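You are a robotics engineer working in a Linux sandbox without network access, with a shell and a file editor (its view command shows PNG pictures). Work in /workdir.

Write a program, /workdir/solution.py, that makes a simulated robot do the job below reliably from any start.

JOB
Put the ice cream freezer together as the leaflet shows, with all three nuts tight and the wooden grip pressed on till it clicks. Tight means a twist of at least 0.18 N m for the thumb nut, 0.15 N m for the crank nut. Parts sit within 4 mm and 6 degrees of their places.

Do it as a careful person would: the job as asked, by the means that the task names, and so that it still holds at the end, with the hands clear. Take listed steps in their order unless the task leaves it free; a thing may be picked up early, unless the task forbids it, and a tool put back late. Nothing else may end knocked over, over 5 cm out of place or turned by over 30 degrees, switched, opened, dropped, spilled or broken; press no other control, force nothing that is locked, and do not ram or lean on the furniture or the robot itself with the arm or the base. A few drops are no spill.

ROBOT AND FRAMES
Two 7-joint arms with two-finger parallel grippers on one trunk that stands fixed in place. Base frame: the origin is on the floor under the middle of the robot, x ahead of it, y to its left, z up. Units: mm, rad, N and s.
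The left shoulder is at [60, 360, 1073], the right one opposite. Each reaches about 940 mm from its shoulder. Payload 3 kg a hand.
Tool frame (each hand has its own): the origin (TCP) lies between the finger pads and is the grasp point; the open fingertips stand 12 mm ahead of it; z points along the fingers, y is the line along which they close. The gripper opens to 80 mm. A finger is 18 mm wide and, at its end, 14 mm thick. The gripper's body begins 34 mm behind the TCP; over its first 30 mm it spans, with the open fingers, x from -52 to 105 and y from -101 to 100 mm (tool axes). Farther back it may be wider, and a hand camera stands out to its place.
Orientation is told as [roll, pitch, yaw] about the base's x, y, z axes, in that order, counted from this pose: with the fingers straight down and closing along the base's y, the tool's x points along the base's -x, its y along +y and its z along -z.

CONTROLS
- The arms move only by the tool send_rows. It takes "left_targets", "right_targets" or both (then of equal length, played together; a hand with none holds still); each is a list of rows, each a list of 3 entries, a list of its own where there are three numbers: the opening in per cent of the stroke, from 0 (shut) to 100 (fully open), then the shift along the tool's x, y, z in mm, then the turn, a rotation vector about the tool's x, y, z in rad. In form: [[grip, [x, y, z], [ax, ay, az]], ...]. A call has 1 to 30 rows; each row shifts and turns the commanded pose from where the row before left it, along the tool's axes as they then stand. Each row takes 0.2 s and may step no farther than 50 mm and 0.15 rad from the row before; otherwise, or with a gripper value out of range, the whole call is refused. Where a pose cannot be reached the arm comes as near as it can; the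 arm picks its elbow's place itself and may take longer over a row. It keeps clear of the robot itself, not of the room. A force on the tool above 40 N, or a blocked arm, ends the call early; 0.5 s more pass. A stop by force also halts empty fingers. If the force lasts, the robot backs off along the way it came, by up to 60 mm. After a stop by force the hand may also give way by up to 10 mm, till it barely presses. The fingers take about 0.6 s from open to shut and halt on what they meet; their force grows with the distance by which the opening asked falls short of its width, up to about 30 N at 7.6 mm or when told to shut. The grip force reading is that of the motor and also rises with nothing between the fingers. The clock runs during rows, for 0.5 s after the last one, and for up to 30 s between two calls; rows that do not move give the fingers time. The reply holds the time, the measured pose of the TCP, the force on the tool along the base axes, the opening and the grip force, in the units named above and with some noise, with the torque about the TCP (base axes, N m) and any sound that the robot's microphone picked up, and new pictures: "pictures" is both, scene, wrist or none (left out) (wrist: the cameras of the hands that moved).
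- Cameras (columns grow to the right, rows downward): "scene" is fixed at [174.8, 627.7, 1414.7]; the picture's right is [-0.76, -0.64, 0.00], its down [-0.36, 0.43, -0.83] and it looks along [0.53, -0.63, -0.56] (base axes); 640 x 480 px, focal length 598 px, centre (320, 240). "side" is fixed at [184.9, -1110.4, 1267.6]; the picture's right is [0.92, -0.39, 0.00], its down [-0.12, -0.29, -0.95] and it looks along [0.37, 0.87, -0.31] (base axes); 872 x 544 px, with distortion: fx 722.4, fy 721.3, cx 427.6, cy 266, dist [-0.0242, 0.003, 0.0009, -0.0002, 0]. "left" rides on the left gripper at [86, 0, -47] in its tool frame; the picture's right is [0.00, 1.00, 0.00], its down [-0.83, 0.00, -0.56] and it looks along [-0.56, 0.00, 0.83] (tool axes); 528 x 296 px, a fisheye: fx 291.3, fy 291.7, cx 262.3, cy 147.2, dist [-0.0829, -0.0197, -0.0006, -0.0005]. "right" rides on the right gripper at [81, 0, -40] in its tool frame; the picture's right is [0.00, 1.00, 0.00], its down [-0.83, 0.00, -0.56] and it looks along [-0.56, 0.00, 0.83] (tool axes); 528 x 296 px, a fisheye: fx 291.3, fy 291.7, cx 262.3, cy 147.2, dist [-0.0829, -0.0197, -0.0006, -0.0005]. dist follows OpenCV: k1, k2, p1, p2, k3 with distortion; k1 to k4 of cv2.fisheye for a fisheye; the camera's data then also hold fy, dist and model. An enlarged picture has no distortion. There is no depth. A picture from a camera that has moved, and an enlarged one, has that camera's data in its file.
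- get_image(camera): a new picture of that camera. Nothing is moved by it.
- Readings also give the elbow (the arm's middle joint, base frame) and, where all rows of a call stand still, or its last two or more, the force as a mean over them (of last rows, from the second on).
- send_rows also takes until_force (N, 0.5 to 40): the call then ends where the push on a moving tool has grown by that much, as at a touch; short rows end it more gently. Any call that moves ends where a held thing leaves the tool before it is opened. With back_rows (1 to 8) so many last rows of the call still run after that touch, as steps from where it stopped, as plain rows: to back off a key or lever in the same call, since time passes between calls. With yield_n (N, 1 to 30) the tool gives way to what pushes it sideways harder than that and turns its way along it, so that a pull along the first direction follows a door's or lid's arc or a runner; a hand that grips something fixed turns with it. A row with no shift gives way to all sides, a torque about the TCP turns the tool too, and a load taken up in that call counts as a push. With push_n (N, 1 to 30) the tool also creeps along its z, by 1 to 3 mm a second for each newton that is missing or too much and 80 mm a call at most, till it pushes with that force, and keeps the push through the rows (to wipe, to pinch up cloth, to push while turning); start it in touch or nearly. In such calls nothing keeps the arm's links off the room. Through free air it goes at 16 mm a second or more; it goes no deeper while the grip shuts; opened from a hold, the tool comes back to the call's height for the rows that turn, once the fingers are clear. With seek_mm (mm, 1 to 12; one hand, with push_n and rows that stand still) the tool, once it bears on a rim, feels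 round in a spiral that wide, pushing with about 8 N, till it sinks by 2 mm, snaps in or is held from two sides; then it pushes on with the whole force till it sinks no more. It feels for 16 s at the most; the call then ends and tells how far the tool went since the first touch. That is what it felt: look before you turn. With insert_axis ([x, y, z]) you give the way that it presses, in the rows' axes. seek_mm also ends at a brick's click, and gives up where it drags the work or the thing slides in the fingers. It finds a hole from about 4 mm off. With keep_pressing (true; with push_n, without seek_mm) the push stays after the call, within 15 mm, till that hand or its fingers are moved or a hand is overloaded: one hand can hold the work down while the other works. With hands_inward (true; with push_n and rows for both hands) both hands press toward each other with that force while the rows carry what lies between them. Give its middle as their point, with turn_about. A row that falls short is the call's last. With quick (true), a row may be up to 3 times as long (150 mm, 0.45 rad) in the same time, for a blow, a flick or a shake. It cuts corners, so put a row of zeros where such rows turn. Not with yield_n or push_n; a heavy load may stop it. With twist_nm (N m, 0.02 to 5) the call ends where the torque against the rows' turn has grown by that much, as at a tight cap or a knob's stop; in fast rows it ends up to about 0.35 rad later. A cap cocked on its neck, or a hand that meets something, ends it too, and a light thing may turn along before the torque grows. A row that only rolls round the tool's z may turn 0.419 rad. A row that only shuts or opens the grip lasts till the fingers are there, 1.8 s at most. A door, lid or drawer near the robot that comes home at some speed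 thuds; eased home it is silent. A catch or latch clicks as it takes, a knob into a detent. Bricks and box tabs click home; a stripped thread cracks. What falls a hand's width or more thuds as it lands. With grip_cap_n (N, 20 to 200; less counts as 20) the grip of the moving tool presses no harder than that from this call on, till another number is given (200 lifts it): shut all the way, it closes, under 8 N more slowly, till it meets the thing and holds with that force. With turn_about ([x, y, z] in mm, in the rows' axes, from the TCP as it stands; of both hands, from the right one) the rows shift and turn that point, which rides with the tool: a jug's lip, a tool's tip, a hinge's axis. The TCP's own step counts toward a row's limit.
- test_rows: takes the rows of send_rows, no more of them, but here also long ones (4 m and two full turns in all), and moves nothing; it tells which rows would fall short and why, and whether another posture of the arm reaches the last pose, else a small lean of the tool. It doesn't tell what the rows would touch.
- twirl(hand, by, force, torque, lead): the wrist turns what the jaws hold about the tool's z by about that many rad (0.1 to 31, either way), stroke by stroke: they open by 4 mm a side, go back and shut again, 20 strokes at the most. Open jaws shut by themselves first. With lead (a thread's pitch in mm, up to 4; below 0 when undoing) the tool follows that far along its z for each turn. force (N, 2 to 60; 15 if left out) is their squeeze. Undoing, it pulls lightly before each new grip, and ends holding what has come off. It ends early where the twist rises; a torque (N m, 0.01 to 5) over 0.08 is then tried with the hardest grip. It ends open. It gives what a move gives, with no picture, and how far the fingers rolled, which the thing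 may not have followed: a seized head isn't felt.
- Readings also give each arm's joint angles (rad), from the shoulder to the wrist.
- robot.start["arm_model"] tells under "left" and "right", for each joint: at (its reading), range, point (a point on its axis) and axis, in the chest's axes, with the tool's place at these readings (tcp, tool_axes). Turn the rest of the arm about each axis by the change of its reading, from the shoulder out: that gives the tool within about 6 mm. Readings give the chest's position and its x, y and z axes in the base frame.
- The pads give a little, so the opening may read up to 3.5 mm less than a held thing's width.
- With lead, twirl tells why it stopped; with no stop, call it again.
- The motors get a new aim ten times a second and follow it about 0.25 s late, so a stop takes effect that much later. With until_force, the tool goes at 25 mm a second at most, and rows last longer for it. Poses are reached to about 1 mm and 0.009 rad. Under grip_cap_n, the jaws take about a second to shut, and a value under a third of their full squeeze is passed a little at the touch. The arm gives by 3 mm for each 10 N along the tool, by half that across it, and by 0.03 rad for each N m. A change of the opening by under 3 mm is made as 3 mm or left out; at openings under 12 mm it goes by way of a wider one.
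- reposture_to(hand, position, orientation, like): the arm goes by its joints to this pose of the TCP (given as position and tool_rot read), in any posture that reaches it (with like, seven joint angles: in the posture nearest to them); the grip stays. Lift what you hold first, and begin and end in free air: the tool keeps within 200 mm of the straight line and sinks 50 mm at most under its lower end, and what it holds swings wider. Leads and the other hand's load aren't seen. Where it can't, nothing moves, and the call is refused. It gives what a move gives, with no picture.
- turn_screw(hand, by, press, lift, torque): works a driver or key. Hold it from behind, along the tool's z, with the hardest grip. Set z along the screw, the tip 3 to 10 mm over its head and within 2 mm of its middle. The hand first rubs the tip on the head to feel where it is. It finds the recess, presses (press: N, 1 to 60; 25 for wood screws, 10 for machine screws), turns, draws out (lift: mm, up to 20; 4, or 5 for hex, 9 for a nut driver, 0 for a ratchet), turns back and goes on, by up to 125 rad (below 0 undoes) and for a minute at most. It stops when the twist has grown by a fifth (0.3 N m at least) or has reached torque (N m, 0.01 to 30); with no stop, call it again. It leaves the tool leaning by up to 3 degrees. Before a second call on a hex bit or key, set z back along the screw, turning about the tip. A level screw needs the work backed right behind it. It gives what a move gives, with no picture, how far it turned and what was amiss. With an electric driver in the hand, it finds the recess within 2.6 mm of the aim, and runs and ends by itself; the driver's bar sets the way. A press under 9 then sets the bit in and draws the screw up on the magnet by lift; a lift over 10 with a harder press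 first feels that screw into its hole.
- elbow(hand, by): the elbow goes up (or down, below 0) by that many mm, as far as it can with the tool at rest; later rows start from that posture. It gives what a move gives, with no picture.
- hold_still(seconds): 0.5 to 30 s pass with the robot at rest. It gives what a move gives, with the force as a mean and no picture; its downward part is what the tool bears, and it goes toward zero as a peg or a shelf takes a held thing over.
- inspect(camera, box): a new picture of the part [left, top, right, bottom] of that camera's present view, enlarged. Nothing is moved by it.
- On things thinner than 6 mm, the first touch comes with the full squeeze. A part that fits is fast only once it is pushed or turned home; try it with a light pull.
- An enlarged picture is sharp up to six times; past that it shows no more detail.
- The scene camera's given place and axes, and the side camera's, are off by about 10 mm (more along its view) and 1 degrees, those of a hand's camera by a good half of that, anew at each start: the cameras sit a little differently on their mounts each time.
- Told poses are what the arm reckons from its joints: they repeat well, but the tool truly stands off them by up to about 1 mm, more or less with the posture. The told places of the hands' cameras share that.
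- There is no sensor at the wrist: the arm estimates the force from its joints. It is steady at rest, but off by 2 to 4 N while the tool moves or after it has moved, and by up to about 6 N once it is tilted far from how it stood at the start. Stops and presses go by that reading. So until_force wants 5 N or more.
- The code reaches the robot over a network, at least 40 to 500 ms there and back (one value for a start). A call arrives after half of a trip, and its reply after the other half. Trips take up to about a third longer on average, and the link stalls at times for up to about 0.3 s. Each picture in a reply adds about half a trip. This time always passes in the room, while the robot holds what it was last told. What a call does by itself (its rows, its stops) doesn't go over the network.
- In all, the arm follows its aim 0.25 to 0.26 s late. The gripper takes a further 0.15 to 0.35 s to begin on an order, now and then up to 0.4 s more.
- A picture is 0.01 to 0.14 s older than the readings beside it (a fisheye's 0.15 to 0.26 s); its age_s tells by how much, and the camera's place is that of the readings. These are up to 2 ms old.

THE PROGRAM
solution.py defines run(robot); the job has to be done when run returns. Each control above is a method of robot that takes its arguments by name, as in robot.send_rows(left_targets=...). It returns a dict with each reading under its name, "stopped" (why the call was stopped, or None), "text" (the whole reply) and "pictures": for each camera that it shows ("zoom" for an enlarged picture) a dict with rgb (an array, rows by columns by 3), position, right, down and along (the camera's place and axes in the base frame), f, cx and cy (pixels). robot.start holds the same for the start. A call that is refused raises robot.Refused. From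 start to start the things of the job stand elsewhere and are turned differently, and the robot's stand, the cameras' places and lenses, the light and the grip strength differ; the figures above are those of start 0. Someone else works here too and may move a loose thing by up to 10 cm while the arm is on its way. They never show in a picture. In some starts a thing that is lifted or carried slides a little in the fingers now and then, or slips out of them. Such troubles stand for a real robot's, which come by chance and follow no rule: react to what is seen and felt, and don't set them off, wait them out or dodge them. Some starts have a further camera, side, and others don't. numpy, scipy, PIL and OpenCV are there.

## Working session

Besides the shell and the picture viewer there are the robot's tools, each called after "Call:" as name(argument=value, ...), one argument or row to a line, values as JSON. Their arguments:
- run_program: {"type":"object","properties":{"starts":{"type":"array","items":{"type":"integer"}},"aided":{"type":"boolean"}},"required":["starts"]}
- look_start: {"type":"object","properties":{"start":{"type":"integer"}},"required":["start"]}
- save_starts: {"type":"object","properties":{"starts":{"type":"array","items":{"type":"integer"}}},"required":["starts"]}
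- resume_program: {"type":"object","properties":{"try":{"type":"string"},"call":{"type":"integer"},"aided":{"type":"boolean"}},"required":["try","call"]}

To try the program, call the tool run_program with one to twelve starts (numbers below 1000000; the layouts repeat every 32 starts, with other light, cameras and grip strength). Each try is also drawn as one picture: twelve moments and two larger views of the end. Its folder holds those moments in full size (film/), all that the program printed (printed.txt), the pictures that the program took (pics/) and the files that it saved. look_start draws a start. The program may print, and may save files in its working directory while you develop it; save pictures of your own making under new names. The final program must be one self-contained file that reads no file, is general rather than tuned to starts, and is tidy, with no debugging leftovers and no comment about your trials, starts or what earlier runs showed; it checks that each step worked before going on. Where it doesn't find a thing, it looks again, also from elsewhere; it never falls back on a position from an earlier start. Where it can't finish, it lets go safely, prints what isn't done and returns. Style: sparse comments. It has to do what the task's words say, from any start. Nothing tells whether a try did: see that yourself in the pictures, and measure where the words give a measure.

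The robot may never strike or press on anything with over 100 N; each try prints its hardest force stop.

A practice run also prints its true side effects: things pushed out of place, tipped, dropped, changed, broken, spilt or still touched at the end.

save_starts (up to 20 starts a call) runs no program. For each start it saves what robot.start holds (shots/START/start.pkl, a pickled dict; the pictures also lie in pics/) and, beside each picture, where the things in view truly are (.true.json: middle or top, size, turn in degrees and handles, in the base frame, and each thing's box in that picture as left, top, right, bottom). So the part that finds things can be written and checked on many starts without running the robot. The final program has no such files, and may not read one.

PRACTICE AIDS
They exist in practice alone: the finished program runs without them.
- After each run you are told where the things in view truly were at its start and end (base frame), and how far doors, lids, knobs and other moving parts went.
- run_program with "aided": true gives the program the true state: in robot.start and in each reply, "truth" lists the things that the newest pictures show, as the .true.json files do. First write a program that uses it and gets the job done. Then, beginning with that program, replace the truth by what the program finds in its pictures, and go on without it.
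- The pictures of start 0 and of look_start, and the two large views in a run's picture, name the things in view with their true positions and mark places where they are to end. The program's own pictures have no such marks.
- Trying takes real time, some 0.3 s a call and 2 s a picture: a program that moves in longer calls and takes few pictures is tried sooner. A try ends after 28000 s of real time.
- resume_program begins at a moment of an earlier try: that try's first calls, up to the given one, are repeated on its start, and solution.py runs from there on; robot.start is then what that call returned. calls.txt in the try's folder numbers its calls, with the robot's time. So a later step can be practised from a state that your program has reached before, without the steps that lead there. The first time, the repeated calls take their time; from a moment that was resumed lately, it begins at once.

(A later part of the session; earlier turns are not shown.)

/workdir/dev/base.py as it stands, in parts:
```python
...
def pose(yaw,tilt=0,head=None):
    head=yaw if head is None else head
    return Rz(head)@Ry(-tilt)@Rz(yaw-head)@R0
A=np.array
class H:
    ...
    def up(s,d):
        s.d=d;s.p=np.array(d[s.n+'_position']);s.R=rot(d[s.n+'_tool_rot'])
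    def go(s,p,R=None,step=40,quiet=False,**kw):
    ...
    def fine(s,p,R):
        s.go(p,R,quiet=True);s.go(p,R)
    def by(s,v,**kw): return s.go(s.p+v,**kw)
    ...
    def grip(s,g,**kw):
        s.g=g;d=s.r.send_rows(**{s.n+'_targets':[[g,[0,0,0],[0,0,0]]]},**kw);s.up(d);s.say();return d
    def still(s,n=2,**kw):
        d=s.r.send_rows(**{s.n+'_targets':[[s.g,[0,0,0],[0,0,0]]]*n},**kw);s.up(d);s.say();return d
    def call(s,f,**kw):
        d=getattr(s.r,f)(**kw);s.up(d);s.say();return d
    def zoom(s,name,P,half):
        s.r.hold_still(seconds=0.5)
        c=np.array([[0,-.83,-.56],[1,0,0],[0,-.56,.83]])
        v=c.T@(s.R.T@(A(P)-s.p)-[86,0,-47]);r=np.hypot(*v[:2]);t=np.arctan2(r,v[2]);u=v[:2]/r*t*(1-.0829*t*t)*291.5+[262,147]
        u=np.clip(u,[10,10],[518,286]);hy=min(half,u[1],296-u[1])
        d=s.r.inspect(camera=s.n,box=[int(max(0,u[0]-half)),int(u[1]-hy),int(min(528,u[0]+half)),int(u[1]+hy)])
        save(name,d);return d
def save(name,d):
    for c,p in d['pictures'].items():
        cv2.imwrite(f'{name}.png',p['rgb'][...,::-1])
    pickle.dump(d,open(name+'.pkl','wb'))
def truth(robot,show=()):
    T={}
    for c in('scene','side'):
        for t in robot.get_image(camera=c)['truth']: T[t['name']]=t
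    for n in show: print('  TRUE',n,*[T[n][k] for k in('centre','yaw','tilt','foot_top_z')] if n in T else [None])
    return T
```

Call:
resume_program(
  try="runs/007_start0",
  call=81,
  aided=true,
)

```text
start 0: the program ran to its end; ended at 125 s after 25 calls; force stops 0; side effects: ic bridge is still touched; picture: runs/008_start0/film.png
truly, at the start (base frame, mm): freezer tub middle [783.0, 31.0, 820.0], turned -91.0 degrees; cream can middle [790.0, 232.0, 799.0], turned -93.0 degrees; dasher middle [628.0, 168.0, 831.0], turned -90.0 degrees; can lid middle [793.0, 349.0, 754.0], turned -67.0 degrees; bridge middle [799.0, -265.0, 761.0], turned -90.0 degrees; crank arm middle [748.0, -231.0, 759.0], turned -89.0 degrees; thumb nut middle [616.0, -165.0, 748.0], turned 25.0 degrees; thumb nut middle [580.0, -217.0, 748.0], turned -18.0 degrees; crank nut middle [610.0, -341.0, 748.0], turned 4.0 degrees; wooden grip middle [682.0, -305.0, 762.0], turned -26.0 degrees
truly, at the end (base frame, mm): freezer tub middle [699.0, 1.0, 820.0], turned -91.0 degrees; cream can middle [698.0, 2.0, 819.0], turned -93.0 degrees; dasher middle [698.0, 1.0, 854.0], turned -90.0 degrees; can lid middle [698.0, 2.0, 884.0], turned -67.0 degrees; bridge middle [699.0, 1.0, 896.0], turned -91.0 degrees; crank arm middle [748.0, -231.0, 759.0], turned -89.0 degrees; thumb nut middle [616.0, -165.0, 748.0], turned 25.0 degrees; thumb nut middle [580.0, -217.0, 748.0], turned -18.0 degrees; crank nut middle [610.0, -341.0, 748.0], turned 4.0 degrees; wooden grip middle [682.0, -305.0, 762.0], turned -26.0 degrees; leaflet middle [1049.0, 109.0, 873.0], turned -90.0 degrees
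r 102.0 [798.7, -291.1, 900.4] [0.004, 0.002, 1.578] F [-0.5, 0.4, -0.5] M [-0.09, -0.17, -0.21] o 44.1 0.0  []
r 104.1 [799.2, -291.3, 810.5] [-0.007, -0.004, 1.572] F [-0.4, 0.1, -2.2] M [-0.02, -0.08, -0.03] o 44.1 0.2  []
r 106.0 [798.9, -290.7, 777.6] [0.003, 0.004, 1.571] F [0.1, -1.4, -2.4] M [0.05, -0.06, 0.02] o 44.1 0.0  []
r 107.2 [799.0, -290.7, 777.6] [0.002, 0.004, 1.569] F [0.0, -1.4, -2.5] M [0.15, -0.07, 0.03] o 23.7 29.8  []
r 109.1 [798.1, -292.0, 1007.2] [0.003, 0.004, 1.571] F [-0.3, -0.1, -2.7] M [-0.07, -0.05, -0.15] o 23.7 30.3  []
r 110.1 [798.4, -292.0, 1007.1] [0.002, 0.004, 1.571] F [-0.1, -0.3, -3.1] M [-0.06, -0.03, -0.14] o 23.7 29.8  []
  TRUE bridge [798.0, -266.0, 991.0] -90.0 0 [970.0, 1012.0]
r 114.5 [698.2, -23.9, 1000.4] [0.004, 0.0, 1.545] F [-0.9, -1.2, -3.3] M [0.08, -0.22, -0.1] o 23.7 30.3  []
r 116.2 [697.6, -24.7, 965.0] [0.004, 0.004, 1.545] F [0.4, -0.7, -4.3] M [-0.03, -0.06, -0.11] o 23.7 29.8  []
  TRUE bridge [698.0, 1.0, 949.0] -91.0 0 [928.0, 970.0]
r 122.3 [698.2, -24.3, 912.5] [-0.004, 0.0, 1.548] F [-0.1, -1.3, -0.6] M [0.08, -0.17, -0.11] o 23.7 29.9 stopped in row 21 (right hand): the force on the tool change []
r 123.3 [698.2, -24.3, 912.5] [-0.004, 0.0, 1.548] F [-0.3, -1.3, -0.3] M [0.0, -0.17, -0.09] o 23.7 30.2  []
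  TRUE bridge [699.0, 1.0, 896.0] -91.0 0 [875.0, 917.0]
  TRUE freezer tub [699.0, 1.0, 820.0] -91.0 0 [740.0, 901.0]
  TRUE dasher [698.0, 1.0, 854.0] -90.0 0 [763.0, 945.0]
```

```bash
cd /workdir; tail -2 runs/008_start0/calls.txt; cat dev/base.py > solution.py; cat >> solution.py <<'E'
def nuts(robot):
    for t in robot.get_image(camera='side')['truth']:
        if 'nut' in t['name'] and t['centre'][2]>760: print('  TRUE',t['name'],t['centre'],t['yaw'],t['tilt'],t['foot_top_z'])
def run(robot):
    L=H(robot,'left');R=H(robot,'right')
    tub=A([699,1.3,0]);ty=np.radians(-91.3);u=A([np.cos(ty),np.sin(ty),0])
    R.grip(55);R.by([0,0,80])
    Rg=pose(0.3);R.g=55
    R.go([580,-217,990],Rg);R.fine([580,-217,790],Rg);R.go([580,-217,757],Rg,until_force=8);R.grip(0)
    R.by([0,0,230]);R.zoom('nut_held',R.p,60)
    Rg=pose(ty+np.pi+0.7);s=tub+102*u
    R.fine(s+[0,0,990],Rg);R.fine(s+[0,0,926],Rg);R.zoom('nut_over',R.p+[0,0,-20],60);nuts(robot)
    R.go(s+[0,0,890],Rg,until_force=6,step=2);R.still();nuts(robot);R.zoom('nut_down',R.p+[0,0,-20],60)
    R.still(4,push_n=5);nuts(robot)
    R.call('twirl',hand='right',by=1.5,lead=1.0,torque=0.25);nuts(robot)
    R.call('twirl',hand='right',by=6.28,lead=1.0,torque=0.25);nuts(robot);R.zoom('nut_tw',R.p+[0,0,-20],60)
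E
```

```text
105 124.6 s hold_still
106 124.6 s inspect
```

Call:
resume_program(
  try="runs/008_start0",
  call=106,
  aided=true,
)

```text
start 0: the program ran to its end; ended at 190 s after 30 calls; force stops 0; side effects: none; picture: runs/009_start0/film.png
truly, at the start (base frame, mm): freezer tub middle [783.0, 31.0, 820.0], turned -91.0 degrees; cream can middle [790.0, 232.0, 799.0], turned -93.0 degrees; dasher middle [628.0, 168.0, 831.0], turned -90.0 degrees; can lid middle [793.0, 349.0, 754.0], turned -67.0 degrees; bridge middle [799.0, -265.0, 761.0], turned -90.0 degrees; crank arm middle [748.0, -231.0, 759.0], turned -89.0 degrees; thumb nut middle [616.0, -165.0, 748.0], turned 25.0 degrees; thumb nut middle [580.0, -217.0, 748.0], turned -18.0 degrees; crank nut middle [610.0, -341.0, 748.0], turned 4.0 degrees; wooden grip middle [682.0, -305.0, 762.0], turned -26.0 degrees
truly, at the end (base frame, mm): freezer tub middle [699.0, 1.0, 820.0], turned -91.0 degrees; cream can middle [698.0, 1.0, 819.0], turned -93.0 degrees; dasher middle [698.0, 1.0, 854.0], turned -92.0 degrees; can lid middle [698.0, 2.0, 884.0], turned -67.0 degrees; bridge middle [698.0, 1.0, 896.0], turned -91.0 degrees; crank arm middle [748.0, -231.0, 759.0], turned -89.0 degrees; thumb nut middle [616.0, -165.0, 748.0], turned 25.0 degrees; thumb nut middle [697.0, -101.0, 895.0], turned 6.0 degrees; crank nut middle [610.0, -341.0, 748.0], turned 4.0 degrees; wooden grip middle [682.0, -305.0, 762.0], turned -26.0 degrees; leaflet middle [1049.0, 109.0, 873.0], turned -90.0 degrees
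r 125.9 [698.4, -24.3, 912.3] [-0.003, 0.0, 1.548] F [-0.5, -1.3, -0.4] M [0.1, -0.18, -0.1] o 43.8 0.1  []
r 126.8 [697.7, -24.2, 992.2] [-0.003, 0.0, 1.548] F [-0.3, -0.7, -1.2] M [-0.15, -0.06, -0.12] o 43.8 0.1  []
r 129.2 [580.9, -217.6, 991.0] [0.005, 0.0, 0.304] F [-0.7, -0.3, -1.8] M [-0.06, -0.03, -0.11] o 43.8 0.2  []
r 131.8 [578.9, -217.1, 789.3] [-0.003, 0.0, 0.299] F [-1.1, -0.1, -2.0] M [-0.01, -0.02, 0.1] o 43.8 0.1  []
r 133.7 [580.3, -216.7, 756.9] [0.0, -0.005, 0.297] F [-0.9, 1.3, -1.3] M [-0.23, -0.06, -0.13] o 43.8 0.1  []
r 135.0 [580.5, -217.0, 756.9] [0.0, -0.005, 0.297] F [-1.1, 1.3, -1.1] M [-0.23, -0.1, -0.13] o 25.2 29.8  []
r 136.8 [581.3, -217.1, 987.1] [0.0, -0.005, 0.297] F [-1.0, 0.1, -2.4] M [-0.14, -0.21, -0.03] o 25.2 30.3  []
r 142.3 [696.6, -100.1, 989.5] [0.002, 0.003, 2.253] F [-0.9, -0.5, -2.9] M [0.01, -0.11, -0.06] o 25.2 29.8  []
r 144.4 [696.4, -100.7, 925.2] [0.002, -0.003, 2.245] F [-0.6, -0.8, -2.4] M [0.05, -0.09, -0.02] o 25.2 29.4  []
  TRUE thumb nut [696.0, -101.0, 917.0] 93.0 0 [909.0, 925.0]
r 149.1 [696.9, -101.0, 904.7] [0.002, -0.003, 2.245] F [0.8, -0.5, -1.0] M [-0.03, -0.03, 0.05] o 25.2 30.5 stopped in row 13 (right hand): the force on the tool change []
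r 150.0 [696.9, -101.0, 904.7] [0.002, -0.003, 2.245] F [0.5, -0.4, -0.9] M [-0.03, -0.03, 0.04] o 25.2 29.8  []
  TRUE thumb nut [697.0, -101.0, 896.0] 93.0 0 [888.0, 904.0]
r 152.7 [696.9, -101.0, 904.7] [0.002, -0.003, 2.245] F [-1.6, -1.4, 4.5] M [-0.07, 0.02, 0.06] o 25.2 30.7  []
  TRUE thumb nut [697.0, -101.0, 896.0] 93.0 0 [888.0, 904.0]
r 159.8 [696.3, -101.1, 901.0] [-0.004, 0.003, 0.751] F [-0.1, -0.5, -1.8] M [-0.08, -0.15, 0.06] o 39.3 0.0  ['fingers rolled: 1.501', 'strokes: 2']
  TRUE thumb nut [697.0, -101.0, 896.0] 6.0 0 [888.0, 904.0]
r 188.9 [696.6, -101.3, 900.1] [-0.002, 0.002, 0.743] F [-0.8, 0.5, -1.1] M [-0.06, -0.09, 0.01] o 39.3 0.1  ['fingers rolled: 6.283', 'strokes: 4']
  TRUE thumb nut [697.0, -101.0, 895.0] 6.0 0 [887.0, 903.0]
```

```bash
cd /workdir; tail -3 runs/009_start0/calls.txt; ls runs/009_start0/film; cat dev/base.py > solution.py; cat >> solution.py <<'E'
def nuts(robot):
    for t in robot.get_image(camera='side')['truth']:
        if 'nut' in t['name'] and t['centre'][2]>760: print('  TRUE',t['name'],t['centre'],t['yaw'],t['tilt'],t['foot_top_z'])
def run(robot):
    L=H(robot,'left');R=H(robot,'right')
    for k in range(3):
        d=R.call('twirl',hand='right',by=15,lead=1.0,torque=0.25);nuts(robot);print(d['right_joint angles'])
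        if 'twist' in d['text'] or 'tight' in d['text']: print(d['text']);break
    truth(robot,['bridge','freezer tub','dasher'])
E
```

```text
134 188.9 s get_image
135 190.1 s hold_still
136 190.2 s inspect
00_97s.png
01_102s.png
02_109s.png
03_115s.png
04_122s.png
05_129s.png
06_129s.png
07_137s.png
08_144s.png
09_153s.png
10_189s.png
11_190s.png
```

Call:
resume_program(
  try="runs/009_start0",
  call=136,
  aided=true,
)

```text
start 0: the program ran to its end; ended at 336 s after 8 calls; force stops 0; side effects: none; picture: runs/010_start0/film.png
truly, at the start (base frame, mm): freezer tub middle [783.0, 31.0, 820.0], turned -91.0 degrees; cream can middle [790.0, 232.0, 799.0], turned -93.0 degrees; dasher middle [628.0, 168.0, 831.0], turned -90.0 degrees; can lid middle [793.0, 349.0, 754.0], turned -67.0 degrees; bridge middle [799.0, -265.0, 761.0], turned -90.0 degrees; crank arm middle [748.0, -231.0, 759.0], turned -89.0 degrees; thumb nut middle [616.0, -165.0, 748.0], turned 25.0 degrees; thumb nut middle [580.0, -217.0, 748.0], turned -18.0 degrees; crank nut middle [610.0, -341.0, 748.0], turned 4.0 degrees; wooden grip middle [682.0, -305.0, 762.0], turned -26.0 degrees
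truly, at the end (base frame, mm): freezer tub middle [680.0, -13.0, 820.0], turned -102.0 degrees; cream can middle [680.0, -12.0, 819.0], turned -104.0 degrees; dasher middle [680.0, -12.0, 854.0], turned -105.0 degrees; can lid middle [680.0, -12.0, 884.0], turned -78.0 degrees; bridge middle [680.0, -12.0, 896.0], turned -102.0 degrees; crank arm middle [748.0, -231.0, 759.0], turned -89.0 degrees; thumb nut middle [616.0, -165.0, 748.0], turned 25.0 degrees; thumb nut middle [658.0, -113.0, 890.0], turned 59.0 degrees; crank nut middle [610.0, -341.0, 748.0], turned 4.0 degrees; wooden grip middle [682.0, -305.0, 762.0], turned -26.0 degrees; leaflet middle [1049.0, 109.0, 873.0], turned -90.0 degrees
r 243.4 [697.2, -101.4, 897.9] [0.0, 0.007, -1.705] F [-0.7, -0.2, -2.0] M [-0.09, -0.12, 0.01] o 39.3 0.1  ['fingers rolled: 14.992', 'strokes: 6']
  TRUE thumb nut [697.0, -102.0, 892.0] -135.0 0 [884.0, 900.0]
[0.597, 0.63, -0.251, 1.639, 0.197, 0.894, 1.972]
r 306.3 [697.3, -101.5, 896.0] [0.005, 0.002, -1.006] F [-0.6, -0.7, -2.0] M [-0.09, -0.16, -0.17] o 39.9 0.0  ['fingers rolled: 14.992', 'strokes: 6']
  TRUE thumb nut [697.0, -101.0, 890.0] 79.0 0 [882.0, 898.0]
[0.485, 0.62, -0.119, 1.642, 0.094, 0.88, 1.333]
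r 335.3 [697.4, -100.5, 893.9] [0.005, -0.01, 1.335] F [0.2, -0.4, -2.0] M [-0.19, -0.08, -0.14] o 0.0 23.6 the grip shut on nothing ['fingers rolled: 0.716', 'strokes: 2', 'stopped: the grip shut on nothing']
  TRUE thumb nut [658.0, -113.0, 890.0] 59.0 0 [882.0, 898.0]
[0.131, 0.646, 0.3, 1.637, -0.215, 0.89, -0.826]
  TRUE bridge [680.0, -12.0, 896.0] -102.0 0 [875.0, 917.0]
  TRUE freezer tub [680.0, -13.0, 820.0] -102.0 0 [740.0, 901.0]
  TRUE dasher [680.0, -12.0, 854.0] -105.0 0 [763.0, 945.0]
```

```bash
cd /workdir; sed -n 15,24p runs/009_start0/calls.txt; cat dev/base.py > solution.py; cat >> solution.py <<'E'
def nuts(robot):
    for t in robot.get_image(camera='side')['truth']:
        if 'nut' in t['name'] and t['centre'][2]>760: print('  TRUE',t['name'],t['centre'],t['yaw'],t['tilt'],t['foot_top_z'])
Z=[0,0,0]
def run(robot):
    L=H(robot,'left');R=H(robot,'right')
    tub=A([699,1.3,0]);ty=np.radians(-91.3);u=A([np.cos(ty),np.sin(ty),0])
    L.g=60;Rl=pose(ty)
    L.go(tub-104*u+[0,0,1000],Rl);L.fine(tub-104*u+[0,0,930],Rl);L.go(tub-104*u+[0,0,878],Rl,until_force=8);L.grip(0)
    s=tub+102*u;o=42
    R.grip(o);R.go(s+[0,0,904.5],pose(ty+np.pi+1.0));R.go(s+[0,0,904.5],pose(ty+np.pi+1.0))
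    for k in range(26):
        R.g=0
        d=R.call('send_rows',right_targets=[[0,Z,Z]]+[[0,[0,0,0],[0,0,.4]]]*5,twist_nm=0.2)
        if d['stopped']:
            print(d['text']);break
        d=robot.send_rows(right_targets=[[o,Z,Z],[o,[0,0,.32],Z]]+[[o,Z,[0,0,-.4]]]*5)
        if k%4==0: nuts(robot)
    R.still(4);nuts(robot);R.grip(o);R.still(4)
    truth(robot,['bridge','freezer tub','dasher'])
E
grep -n "" runs/009_start0/calls.txt | sed -n 120,130p
```

```text
15 18.8 s send_rows
16 19.6 s send_rows
17 21.3 s send_rows
18 22.4 s send_rows
19 24.0 s send_rows
20 25.0 s send_rows
21 25.1 s get_image
22 25.2 s get_image
23 26.3 s hold_still
24 26.4 s inspect
120:120 144.4 s send_rows
121:121 145.5 s hold_still
122:122 145.6 s inspect
123:123 145.7 s get_image
124:124 149.1 s send_rows
125:125 150.0 s send_rows
126:126 150.1 s get_image
127:127 151.2 s hold_still
128:128 151.3 s inspect
129:129 152.7 s send_rows
130:130 152.8 s get_image
```

Call:
resume_program(
  try="runs/009_start0",
  call=128,
  aided=true,
)

```text
start 0: the program ran to its end; ended at 234 s after 45 calls; force stops 0; side effects: ic tub is still touched; ic bridge is still touched; picture: runs/011_start0/film.png
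truly, at the start (base frame, mm): freezer tub middle [783.0, 31.0, 820.0], turned -91.0 degrees; cream can middle [790.0, 232.0, 799.0], turned -93.0 degrees; dasher middle [628.0, 168.0, 831.0], turned -90.0 degrees; can lid middle [793.0, 349.0, 754.0], turned -67.0 degrees; bridge middle [799.0, -265.0, 761.0], turned -90.0 degrees; crank arm middle [748.0, -231.0, 759.0], turned -89.0 degrees; thumb nut middle [616.0, -165.0, 748.0], turned 25.0 degrees; thumb nut middle [580.0, -217.0, 748.0], turned -18.0 degrees; crank nut middle [610.0, -341.0, 748.0], turned 4.0 degrees; wooden grip middle [682.0, -305.0, 762.0], turned -26.0 degrees
truly, at the end (base frame, mm): freezer tub middle [699.0, 1.0, 820.0], turned -91.0 degrees; cream can middle [698.0, 2.0, 819.0], turned -93.0 degrees; dasher middle [698.0, 2.0, 854.0], turned -90.0 degrees; can lid middle [698.0, 2.0, 884.0], turned -68.0 degrees; bridge middle [698.0, 2.0, 896.0], turned -92.0 degrees; crank arm middle [748.0, -231.0, 759.0], turned -89.0 degrees; thumb nut middle [616.0, -165.0, 748.0], turned 25.0 degrees; thumb nut middle [697.0, -101.0, 892.0], turned -27.0 degrees; crank nut middle [610.0, -341.0, 748.0], turned 4.0 degrees; wooden grip middle [682.0, -305.0, 762.0], turned -26.0 degrees; leaflet middle [1049.0, 109.0, 873.0], turned -90.0 degrees
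, 902.0] [0.0, -0.006, 0.541] F [-1.0, -1.0, -1.6] M [0.08, -0.25, -0.09] o 24.9 29.8  []
r 200.7 [696.5, -101.1, 901.4] [0.0, 0.0, 0.543] F [-0.7, -0.5, -0.9] M [0.11, -0.02, -0.02] o 24.9 30.3  []
r 205.5 [696.7, -101.0, 901.4] [0.0, -0.003, 0.546] F [-0.4, 0.2, -0.3] M [-0.09, -0.11, -0.13] o 24.9 30.8  []
  TRUE thumb nut [696.0, -101.0, 893.0] 140.0 0 [885.0, 901.0]
r 210.2 [696.9, -100.9, 901.0] [-0.002, -0.004, 0.546] F [-1.1, -1.0, -2.0] M [-0.03, -0.21, -0.1] o 25.2 29.8  []
r 214.9 [697.2, -100.8, 900.9] [0.002, -0.005, 0.548] F [-0.7, -1.6, -1.8] M [0.12, -0.17, -0.06] o 25.2 29.8  []
r 219.5 [696.5, -100.9, 900.6] [-0.002, -0.005, 0.544] F [0.0, -0.5, -1.8] M [0.05, -0.04, -0.09] o 25.2 30.0  []
r 224.5 [696.2, -101.1, 900.1] [0.0, -0.004, 0.545] F [-1.3, 0.1, -2.0] M [0.02, -0.27, -0.18] o 24.9 29.7  []
  TRUE thumb nut [696.0, -101.0, 892.0] 42.0 0 [884.0, 900.0]
r 229.3 [696.7, -101.1, 900.4] [0.0, 0.0, 1.34] F [-0.8, -0.7, -1.7] M [-0.05, -0.13, -0.1] o 24.6 29.6 stopped in row 5 (right hand): the torque grew by the amount []
clock: 229.3
left_position: [701.1, 105.1, 877.6]
left_tool_rot: [-0.002, 0.003, -1.593]
left_contact_force: [0.1, 0.5, 2.6]
left_moment: [0.13, 0.28, -0.02]
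left_opening: 27.9
left_grip_force: 29.8
left_joint angles: [0.204, 0.667, 0.206, 1.625, -0.171, 0.869, -1.115]
left_elbow: [309.9, 290.9, 1271.0]
right_position: [696.7, -101.1, 900.4]
right_tool_rot: [0.0, 0.0, 1.34]
right_contact_force: [-0.8, -0.7, -1.7]
right_moment: [-0.05, -0.13, -0.1]
right_opening: 24.6
right_grip_force: 29.6
right_joint angles: [0.251, 0.616, 0.159, 1.639, -0.117, 0.895, -0.887]
right_elbow: [298.1, -285.1, 1284.0]
right joints allow a turn about the tool's z of: [3.316, -3.142]
chest position: [0.1, 0.1, 1073.0]
chest axes: [[1.0, 0.0, 0.0], [0.0, 1.0, 0.0], [0.0, 0.0, 1.0]]
stopped in row 5 (right hand): the torque grew by the amount asked; the commanded pose is now the measured one
r 230.7 [696.7, -101.1, 900.4] [0.0, 0.0, 1.34] F [-0.3, -0.7, -1.8] M [-0.05, -0.12, -0.1] o 24.6 30.3  []
  TRUE thumb nut [697.0, -101.0, 892.0] -27.0 0 [884.0, 900.0]
r 232.3 [696.7, -101.1, 900.4] [0.0, 0.0, 1.34] F [-0.7, -0.6, -1.7] M [-0.03, -0.13, -0.11] o 33.6 0.1  []
r 233.7 [696.7, -101.1, 900.4] [0.0, 0.0, 1.34] F [-0.7, -0.6, -1.8] M [-0.04, -0.13, -0.12] o 33.6 0.1  []
  TRUE bridge [698.0, 2.0, 896.0] -92.0 0 [875.0, 917.0]
  TRUE freezer tub [699.0, 1.0, 820.0] -91.0 0 [740.0, 901.0]
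  TRUE dasher [698.0, 2.0, 854.0] -90.0 0 [763.0, 945.0]
```

```bash
cd /workdir; tail -1 runs/011_start0/calls.txt; cat dev/base.py > solution.py; cat >> solution.py <<'E'
def nuts(robot):
    for t in robot.get_image(camera='side')['truth']:
        if 'nut' in t['name'] and t['centre'][2]>760: print('  TRUE',t['name'],t['centre'],t['yaw'],t['tilt'],t['foot_top_z'])
Z=[0,0,0]
def run(robot):
    L=H(robot,'left');R=H(robot,'right')
    tub=A([699,1.3,0]);ty=np.radians(-91.3);u=A([np.cos(ty),np.sin(ty),0])
    s=tub+102*u;o=42;R.g=o
    R.go(s+[0,0,900.3],pose(ty+np.pi+1.0))
    for k in range(12):
        R.g=0
        d=R.call('send_rows',right_targets=[[0,Z,Z]]+[[0,[0,0,0],[0,0,.4]]]*5,twist_nm=0.35)
        if d['stopped']:
            break
        d=robot.send_rows(right_targets=[[o,Z,Z],[o,[0,0,.32],Z]]+[[o,Z,[0,0,-.4]]]*5)
    R.still(3);nuts(robot);R.grip(o);R.still(3)
    R.go(R.p,pose(ty+np.pi+1.0));R.grip(0)
    for k in range(8):
        R.call('send_rows',right_targets=[[0,[0,0,0],[0,0,.02]]]);
    nuts(robot);R.grip(o)
    truth(robot,['bridge','freezer tub','dasher'])
E
```

```text
173 233.8 s get_image
```

Call:
resume_program(
  try="runs/011_start0",
  call=173,
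  aided=true,
)

```text
start 0: the program ran to its end; ended at 279 s after 30 calls; force stops 0; side effects: ic tub is still touched; ic bridge is still touched; picture: runs/012_start0/film.png
truly, at the start (base frame, mm): freezer tub middle [783.0, 31.0, 820.0], turned -91.0 degrees; cream can middle [790.0, 232.0, 799.0], turned -93.0 degrees; dasher middle [628.0, 168.0, 831.0], turned -90.0 degrees; can lid middle [793.0, 349.0, 754.0], turned -67.0 degrees; bridge middle [799.0, -265.0, 761.0], turned -90.0 degrees; crank arm middle [748.0, -231.0, 759.0], turned -89.0 degrees; thumb nut middle [616.0, -165.0, 748.0], turned 25.0 degrees; thumb nut middle [580.0, -217.0, 748.0], turned -18.0 degrees; crank nut middle [610.0, -341.0, 748.0], turned 4.0 degrees; wooden grip middle [682.0, -305.0, 762.0], turned -26.0 degrees
truly, at the end (base frame, mm): freezer tub middle [699.0, 1.0, 820.0], turned -91.0 degrees; cream can middle [698.0, 2.0, 819.0], turned -93.0 degrees; dasher middle [698.0, 1.0, 854.0], turned -91.0 degrees; can lid middle [698.0, 2.0, 884.0], turned -68.0 degrees; bridge middle [698.0, 1.0, 896.0], turned -92.0 degrees; crank arm middle [748.0, -231.0, 759.0], turned -89.0 degrees; thumb nut middle [616.0, -165.0, 748.0], turned 25.0 degrees; thumb nut middle [696.0, -101.0, 890.0], turned 60.0 degrees; crank nut middle [610.0, -341.0, 748.0], turned 4.0 degrees; wooden grip middle [682.0, -305.0, 762.0], turned -26.0 degrees; leaflet middle [1049.0, 109.0, 873.0], turned -90.0 degrees
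-0.14] o 25.2 30.1  []
r 244.6 [696.7, -101.2, 900.9] [0.002, -0.001, 0.547] F [-2.9, -2.2, -1.0] M [0.1, -0.19, -0.09] o 24.6 29.9  []
r 249.9 [697.1, -100.9, 900.5] [0.002, -0.002, 0.551] F [-1.0, 1.1, 0.1] M [-0.16, -0.16, -0.19] o 24.6 29.8  []
r 254.7 [697.0, -101.2, 899.0] [0.002, -0.004, 0.548] F [-0.8, -0.1, -2.3] M [0.01, -0.21, -0.01] o 24.9 30.3  []
r 259.6 [697.2, -101.1, 898.8] [0.002, -0.002, 0.548] F [-0.5, 0.1, -1.9] M [-0.11, -0.04, -0.1] o 25.2 30.3  []
r 263.9 [696.7, -101.5, 898.8] [0.0, -0.002, 1.339] F [-0.2, 0.5, -2.3] M [-0.03, -0.1, -0.08] o 24.6 30.2 stopped in row 5 (right hand): the torque grew by the amount []
r 265.1 [696.7, -101.5, 898.8] [0.0, -0.002, 1.339] F [-0.5, 0.3, -2.1] M [-0.07, -0.12, -0.07] o 24.6 30.2  []
  TRUE thumb nut [697.0, -101.0, 890.0] 62.0 0 [882.0, 898.0]
r 266.7 [696.7, -101.5, 898.8] [0.0, -0.002, 1.339] F [-0.6, 0.2, -2.2] M [-0.06, -0.13, -0.08] o 33.6 0.1  []
r 267.9 [696.7, -101.5, 898.8] [0.0, -0.002, 1.339] F [-0.6, 0.3, -2.2] M [-0.06, -0.12, -0.09] o 33.6 0.1  []
r 270.2 [696.7, -101.6, 898.1] [0.0, 0.002, 2.553] F [-0.7, -0.7, -1.1] M [-0.04, -0.15, -0.13] o 33.6 0.1  []
r 271.4 [696.7, -101.2, 898.2] [0.0, 0.002, 2.543] F [1.0, 0.9, -1.5] M [-0.08, -0.06, -0.13] o 25.2 29.9  []
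r 272.2 [696.7, -101.2, 898.2] [0.0, 0.002, 2.529] F [-0.6, 0.1, -1.8] M [-0.05, -0.14, 0.01] o 25.2 29.8  []
r 273.0 [696.7, -101.2, 898.3] [-0.002, 0.002, 2.513] F [-1.3, -0.3, -1.4] M [-0.07, -0.16, -0.01] o 24.9 30.1  []
r 273.8 [696.7, -101.3, 898.3] [0.0, 0.002, 2.491] F [-1.4, -0.3, -2.0] M [-0.11, -0.24, 0.03] o 24.9 30.2  []
r 274.6 [696.7, -101.2, 898.3] [0.0, 0.002, 2.468] F [-0.6, -0.4, -1.5] M [-0.11, -0.09, -0.01] o 24.9 29.9  []
r 275.3 [696.7, -101.2, 898.3] [0.0, 0.002, 2.452] F [0.4, -0.6, -1.1] M [-0.02, -0.07, -0.05] o 24.9 29.6  []
r 276.1 [696.7, -101.2, 898.3] [0.0, 0.002, 2.426] F [0.2, -0.6, -1.3] M [-0.01, 0.01, -0.05] o 24.6 29.8  []
r 276.9 [696.7, -101.3, 898.3] [0.0, 0.002, 2.412] F [0.4, -0.7, -2.1] M [0.02, -0.02, -0.04] o 24.6 30.0  []
r 277.6 [696.7, -101.3, 898.3] [0.0, 0.002, 2.395] F [0.4, -0.4, -1.7] M [-0.01, -0.02, -0.01] o 24.6 30.1  []
  TRUE thumb nut [696.0, -101.0, 890.0] 61.0 0 [882.0, 898.0]
r 279.2 [696.8, -101.3, 898.3] [0.0, 0.002, 2.384] F [0.7, -0.1, -1.8] M [-0.04, 0.0, -0.13] o 33.6 0.1  []
  TRUE bridge [698.0, 1.0, 896.0] -92.0 0 [875.0, 917.0]
  TRUE freezer tub [699.0, 1.0, 820.0] -91.0 0 [740.0, 901.0]
  TRUE dasher [698.0, 1.0, 854.0] -91.0 0 [763.0, 945.0]
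```

```bash
cd /workdir; cat dev/base.py > solution.py; cat >> solution.py <<'E'
def nuts(robot):
    for t in robot.get_image(camera='side')['truth']:
        if 'nut' in t['name'] and t['centre'][2]>760: print('  TRUE',t['name'],t['centre'],t['yaw'],t['tilt'],t['foot_top_z'])
Z=[0,0,0]
def run(robot):
    L=H(robot,'left');R=H(robot,'right')
    tub=A([699,1.3,0]);ty=np.radians(-91.3);u=A([np.cos(ty),np.sin(ty),0])
    s=tub+102*u;o=42;R.g=o
    R.go(s+[0,0,899.3],pose(ty+np.pi+1.0))
    for k in range(5):
        d=robot.send_rows(right_targets=[[0,Z,Z]]+[[0,Z,[0,0,.4]]]*5+[[o,Z,Z]]+[[o,Z,[0,0,-.4]]]*5)
    R.up(d);nuts(robot);R.grip(0)
    for k in range(7):
        R.call('send_rows',right_targets=[[0,Z,[0,0,.1]]]*2);nuts(robot)
    R.still(3);R.grip(o)
    R.go(R.p,pose(ty+np.pi+0.8))
    for tw in(.15,.25,.35,.5):
        print('tw',tw);R.grip(0);R.call('send_rows',right_targets=[[0,Z,[0,0,.03]]]*10,twist_nm=tw);nuts(robot);R.grip(o)
    R.go(R.p,pose(ty+np.pi+0.3))
    R.call('twirl',hand='right',by=0.5,torque=0.3);nuts(robot)
    R.call('twirl',hand='right',by=0.5,torque=0.6);nuts(robot)
E
```

```text
(no output)
```

Call:
resume_program(
  try="runs/011_start0",
  call=173,
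  aided=true,
)

```text
start 0: the program ran to its end; ended at 301 s after 46 calls; force stops 0; side effects: ic tub is still touched; ic bridge is still touched; picture: runs/013_start0/film.png
truly, at the start (base frame, mm): freezer tub middle [783.0, 31.0, 820.0], turned -91.0 degrees; cream can middle [790.0, 232.0, 799.0], turned -93.0 degrees; dasher middle [628.0, 168.0, 831.0], turned -90.0 degrees; can lid middle [793.0, 349.0, 754.0], turned -67.0 degrees; bridge middle [799.0, -265.0, 761.0], turned -90.0 degrees; crank arm middle [748.0, -231.0, 759.0], turned -89.0 degrees; thumb nut middle [616.0, -165.0, 748.0], turned 25.0 degrees; thumb nut middle [580.0, -217.0, 748.0], turned -18.0 degrees; crank nut middle [610.0, -341.0, 748.0], turned 4.0 degrees; wooden grip middle [682.0, -305.0, 762.0], turned -26.0 degrees
truly, at the end (base frame, mm): freezer tub middle [699.0, 1.0, 820.0], turned -91.0 degrees; cream can middle [698.0, 2.0, 819.0], turned -93.0 degrees; dasher middle [698.0, 1.0, 854.0], turned -90.0 degrees; can lid middle [698.0, 2.0, 884.0], turned -68.0 degrees; bridge middle [698.0, 1.0, 896.0], turned -92.0 degrees; crank arm middle [748.0, -231.0, 759.0], turned -89.0 degrees; thumb nut middle [616.0, -165.0, 748.0], turned 25.0 degrees; thumb nut middle [697.0, -101.0, 890.0], turned 48.0 degrees; crank nut middle [610.0, -341.0, 748.0], turned 4.0 degrees; wooden grip middle [682.0, -305.0, 762.0], turned -26.0 degrees; leaflet middle [1049.0, 109.0, 873.0], turned -90.0 degrees
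002, -0.004, 1.152] F [-1.3, 0.2, -1.7] M [-0.13, -0.25, -0.1] o 33.6 0.1  []
r 269.4 [696.9, -102.3, 899.5] [0.0, 0.003, 2.347] F [-1.2, -0.4, -1.1] M [0.01, -0.14, -0.18] o 33.6 0.0  []
tw 0.15
r 270.4 [696.1, -101.0, 899.2] [-0.002, 0.003, 2.346] F [-0.8, -0.2, -1.1] M [0.0, -0.09, -0.16] o 24.9 29.8  []
r 272.3 [696.3, -101.2, 899.2] [0.0, 0.004, 2.236] F [-1.2, -0.7, -1.8] M [0.06, -0.1, -0.29] o 24.6 30.1 stopped in row 5 (right hand): the torque grew by the amount []
  TRUE thumb nut [696.0, -101.0, 890.0] 52.0 0 [882.0, 898.0]
r 273.9 [696.3, -101.2, 899.2] [0.0, 0.004, 2.237] F [-1.0, -0.7, -1.9] M [0.03, -0.08, -0.18] o 33.6 0.0  []
tw 0.25
r 275.1 [696.3, -101.2, 899.2] [0.0, 0.002, 2.237] F [-1.1, -0.6, -1.8] M [0.03, -0.11, -0.15] o 24.6 29.8  []
r 276.1 [696.5, -101.4, 899.2] [0.0, 0.004, 2.213] F [0.6, 0.2, -1.8] M [0.03, 0.06, -0.35] o 24.6 29.8 stopped in row 3 (right hand): the torque grew by the amount []
  TRUE thumb nut [696.0, -101.0, 890.0] 51.0 0 [882.0, 898.0]
r 277.4 [696.5, -101.3, 899.3] [0.0, 0.004, 2.222] F [0.4, 0.0, -1.5] M [0.01, 0.07, -0.08] o 33.6 0.1  []
tw 0.35
r 278.6 [696.5, -101.3, 899.3] [0.0, 0.004, 2.222] F [0.6, 0.3, -1.5] M [0.0, 0.08, -0.08] o 24.6 29.9  []
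r 279.9 [696.5, -101.4, 899.3] [0.0, 0.004, 2.163] F [-0.9, 0.8, -1.8] M [-0.09, -0.01, -0.05] o 24.6 29.9 stopped in row 3 (right hand): the torque grew by the amount []
  TRUE thumb nut [696.0, -101.0, 890.0] 49.0 0 [882.0, 898.0]
r 281.5 [696.6, -101.5, 899.3] [0.0, 0.004, 2.163] F [-0.7, 0.5, -1.7] M [-0.1, 0.0, -0.01] o 33.6 0.1  []
tw 0.5
r 282.7 [696.6, -101.5, 899.3] [0.0, 0.004, 2.163] F [-0.4, 0.4, -1.6] M [-0.07, 0.01, -0.01] o 24.6 29.7  []
r 286.1 [696.2, -101.5, 899.5] [0.002, 0.002, 1.874] F [-1.9, -0.9, -1.7] M [0.01, -0.12, 0.12] o 25.2 29.9  []
  TRUE thumb nut [696.0, -101.0, 890.0] 48.0 0 [882.0, 898.0]
r 287.3 [696.2, -101.4, 899.5] [0.002, 0.002, 1.866] F [-1.6, -0.5, -1.9] M [0.01, -0.13, -0.07] o 33.3 0.1  []
r 288.1 [696.0, -101.6, 899.2] [-0.005, -0.002, 1.85] F [-0.4, -0.3, -2.1] M [-0.02, -0.01, -0.06] o 33.3 0.2  []
r 294.8 [696.2, -101.3, 899.5] [-0.002, -0.003, 1.346] F [-0.7, 0.1, -2.3] M [0.02, -0.09, -0.09] o 39.6 0.2  ['fingers rolled: 0.506', 'strokes: 1']
  TRUE thumb nut [696.0, -101.0, 890.0] 48.0 0 [882.0, 898.0]
r 300.7 [696.5, -101.6, 899.5] [0.0, -0.004, 0.85] F [-1.1, -0.9, -1.9] M [-0.05, -0.16, 0.02] o 39.6 0.0  ['fingers rolled: 0.506', 'strokes: 1']
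  TRUE thumb nut [697.0, -101.0, 890.0] 48.0 0 [882.0, 898.0]
```

```bash
cd /workdir; cut -c1-250 runs/013*/printed.txt | sed 's/\[69[0-9.]*, -10[0-9.]*, //; s/F \[[^]]*\]//' | head -30
```

```text
r 236.3 899.4] [0.004, 0.0, 2.55]  M [0.02, -0.13, -0.17] o 33.6 0.0  []
  TRUE thumb nut 890.0] 118.0 0 [882.0, 898.0]
r 256.4 899.3] [0.002, 0.0, 2.552]  M [-0.02, -0.23, -0.22] o 25.2 30.1  []
r 257.4 899.2] [0.002, 0.0, 2.351]  M [0.11, -0.16, -0.21] o 25.2 30.3  []
  TRUE thumb nut 890.0] 106.0 0 [882.0, 898.0]
r 258.6 899.2] [0.001, 0.0, 2.147]  M [0.05, -0.23, -0.02] o 25.2 30.4  []
  TRUE thumb nut 890.0] 94.0 0 [882.0, 898.0]
r 259.7 899.2] [0.002, 0.0, 1.951]  M [-0.05, -0.14, 0.01] o 25.2 30.3  []
  TRUE thumb nut 890.0] 83.0 0 [882.0, 898.0]
r 260.8 899.2] [0.001, 0.0, 1.75]  M [0.04, -0.18, 0.09] o 25.2 29.9  []
  TRUE thumb nut 890.0] 72.0 0 [882.0, 898.0]
r 262.0 899.2] [0.002, -0.002, 1.548]  M [0.13, -0.13, -0.02] o 25.2 30.2  []
  TRUE thumb nut 890.0] 65.0 0 [882.0, 898.0]
r 263.1 899.0] [0.002, -0.003, 1.356]  M [-0.03, -0.2, -0.01] o 24.6 30.2  []
  TRUE thumb nut 890.0] 62.0 0 [882.0, 898.0]
r 264.2 899.0] [0.002, -0.003, 1.155]  M [-0.13, -0.28, 0.09] o 24.6 29.6  []
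  TRUE thumb nut 890.0] 52.0 0 [882.0, 898.0]
r 265.5 899.0] [0.002, -0.004, 1.152]  M [-0.11, -0.27, -0.02] o 24.6 30.3  []
r 267.0 899.0] [0.002, -0.004, 1.152]  M [-0.13, -0.25, -0.1] o 33.6 0.1  []
r 269.4 899.5] [0.0, 0.003, 2.347]  M [0.01, -0.14, -0.18] o 33.6 0.0  []
tw 0.15
r 270.4 899.2] [-0.002, 0.003, 2.346]  M [0.0, -0.09, -0.16] o 24.9 29.8  []
r 272.3 899.2] [0.0, 0.004, 2.236]  M [0.06, -0.1, -0.29] o 24.6 30.1 stopped in row 5 (right hand): the torque grew by the amount []
  TRUE thumb nut 890.0] 52.0 0 [882.0, 898.0]
r 273.9 899.2] [0.0, 0.004, 2.237]  M [0.03, -0.08, -0.18] o 33.6 0.0  []
tw 0.25
r 275.1 899.2] [0.0, 0.002, 2.237]  M [0.03, -0.11, -0.15] o 24.6 29.8  []
r 276.1 899.2] [0.0, 0.004, 2.213]  M [0.03, 0.06, -0.35] o 24.6 29.8 stopped in row 3 (right hand): the torque grew by the amount []
  TRUE thumb nut 890.0] 51.0 0 [882.0, 898.0]
r 277.4 899.3] [0.0, 0.004, 2.222]  M [0.01, 0.07, -0.08] o 33.6 0.1  []
```

```bash
cd /workdir; cat dev/base.py > solution.py; cat >> solution.py <<'E'
def both(robot,L,R,pl,Rl,pr,Rr):
    n=1
    for h,p,Q in((L,pl,Rl),(R,pr,Rr)): n=int(max(n,np.ceil(np.linalg.norm(A(p)-h.p)/45),np.ceil(Rot.from_matrix(h.R.T@Q).magnitude()/.14)))
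    kw={}
    for h,p,Q in((L,pl,Rl),(R,pr,Rr)):
        rv=Rot.from_matrix(h.R.T@Q).as_rotvec();rows=[];Rc=h.R
        for i in range(n):
            rows.append([h.g,(Rc.T@(A(p)-h.p)/n).tolist(),(rv/n).tolist()]);Rc=Rc@Rot.from_rotvec(rv/n).as_matrix()
        kw[h.n+'_targets']=rows+[[h.g,[0,0,0],[0,0,0]]]*2
    d=robot.send_rows(**kw);L.up(d);R.up(d);return d
def run(robot):
    L=H(robot,'left');R=H(robot,'right')
    pickle.dump(robot.start,open('start.pkl','wb'))
    t=[t for t in robot.start['truth'] if t['name']=='freezer tub'][0];c=A(t['centre'])+[0,0,40]
    for h in(L,R): save(h.n+'_f0',robot.inspect(camera=h.n,box=[90,230,434,296]))
    d=both(robot,L,R,[680,230,1080],pose(0,-.35),[680,-230,1080],pose(0,-.35))
    for h in(L,R):
        save(h.n+'_s0',robot.inspect(camera=h.n,box=[72,0,452,296]))
    for h in(L,R): save(h.n+'_f1',robot.inspect(camera=h.n,box=[90,230,434,296]))
    pickle.dump(d,open('survey.pkl','wb'))
    for h,s in((L,1),(R,-1)):
        for k,(p,Q) in enumerate([(c+[-70,30*s,170],pose(0)),(c+[-90,40*s,170],pose(-s*1.2,.15,0)),(c+[-110,10*s,170],pose(-s*2.6,.4,0))]):
            h.go(p,Q,quiet=True);h.zoom(f'{h.n}_t{k}',c,140)
        h.go([600,250*s,1080],pose(-s*1.2),quiet=True)
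E
```

```text
(no output)
```

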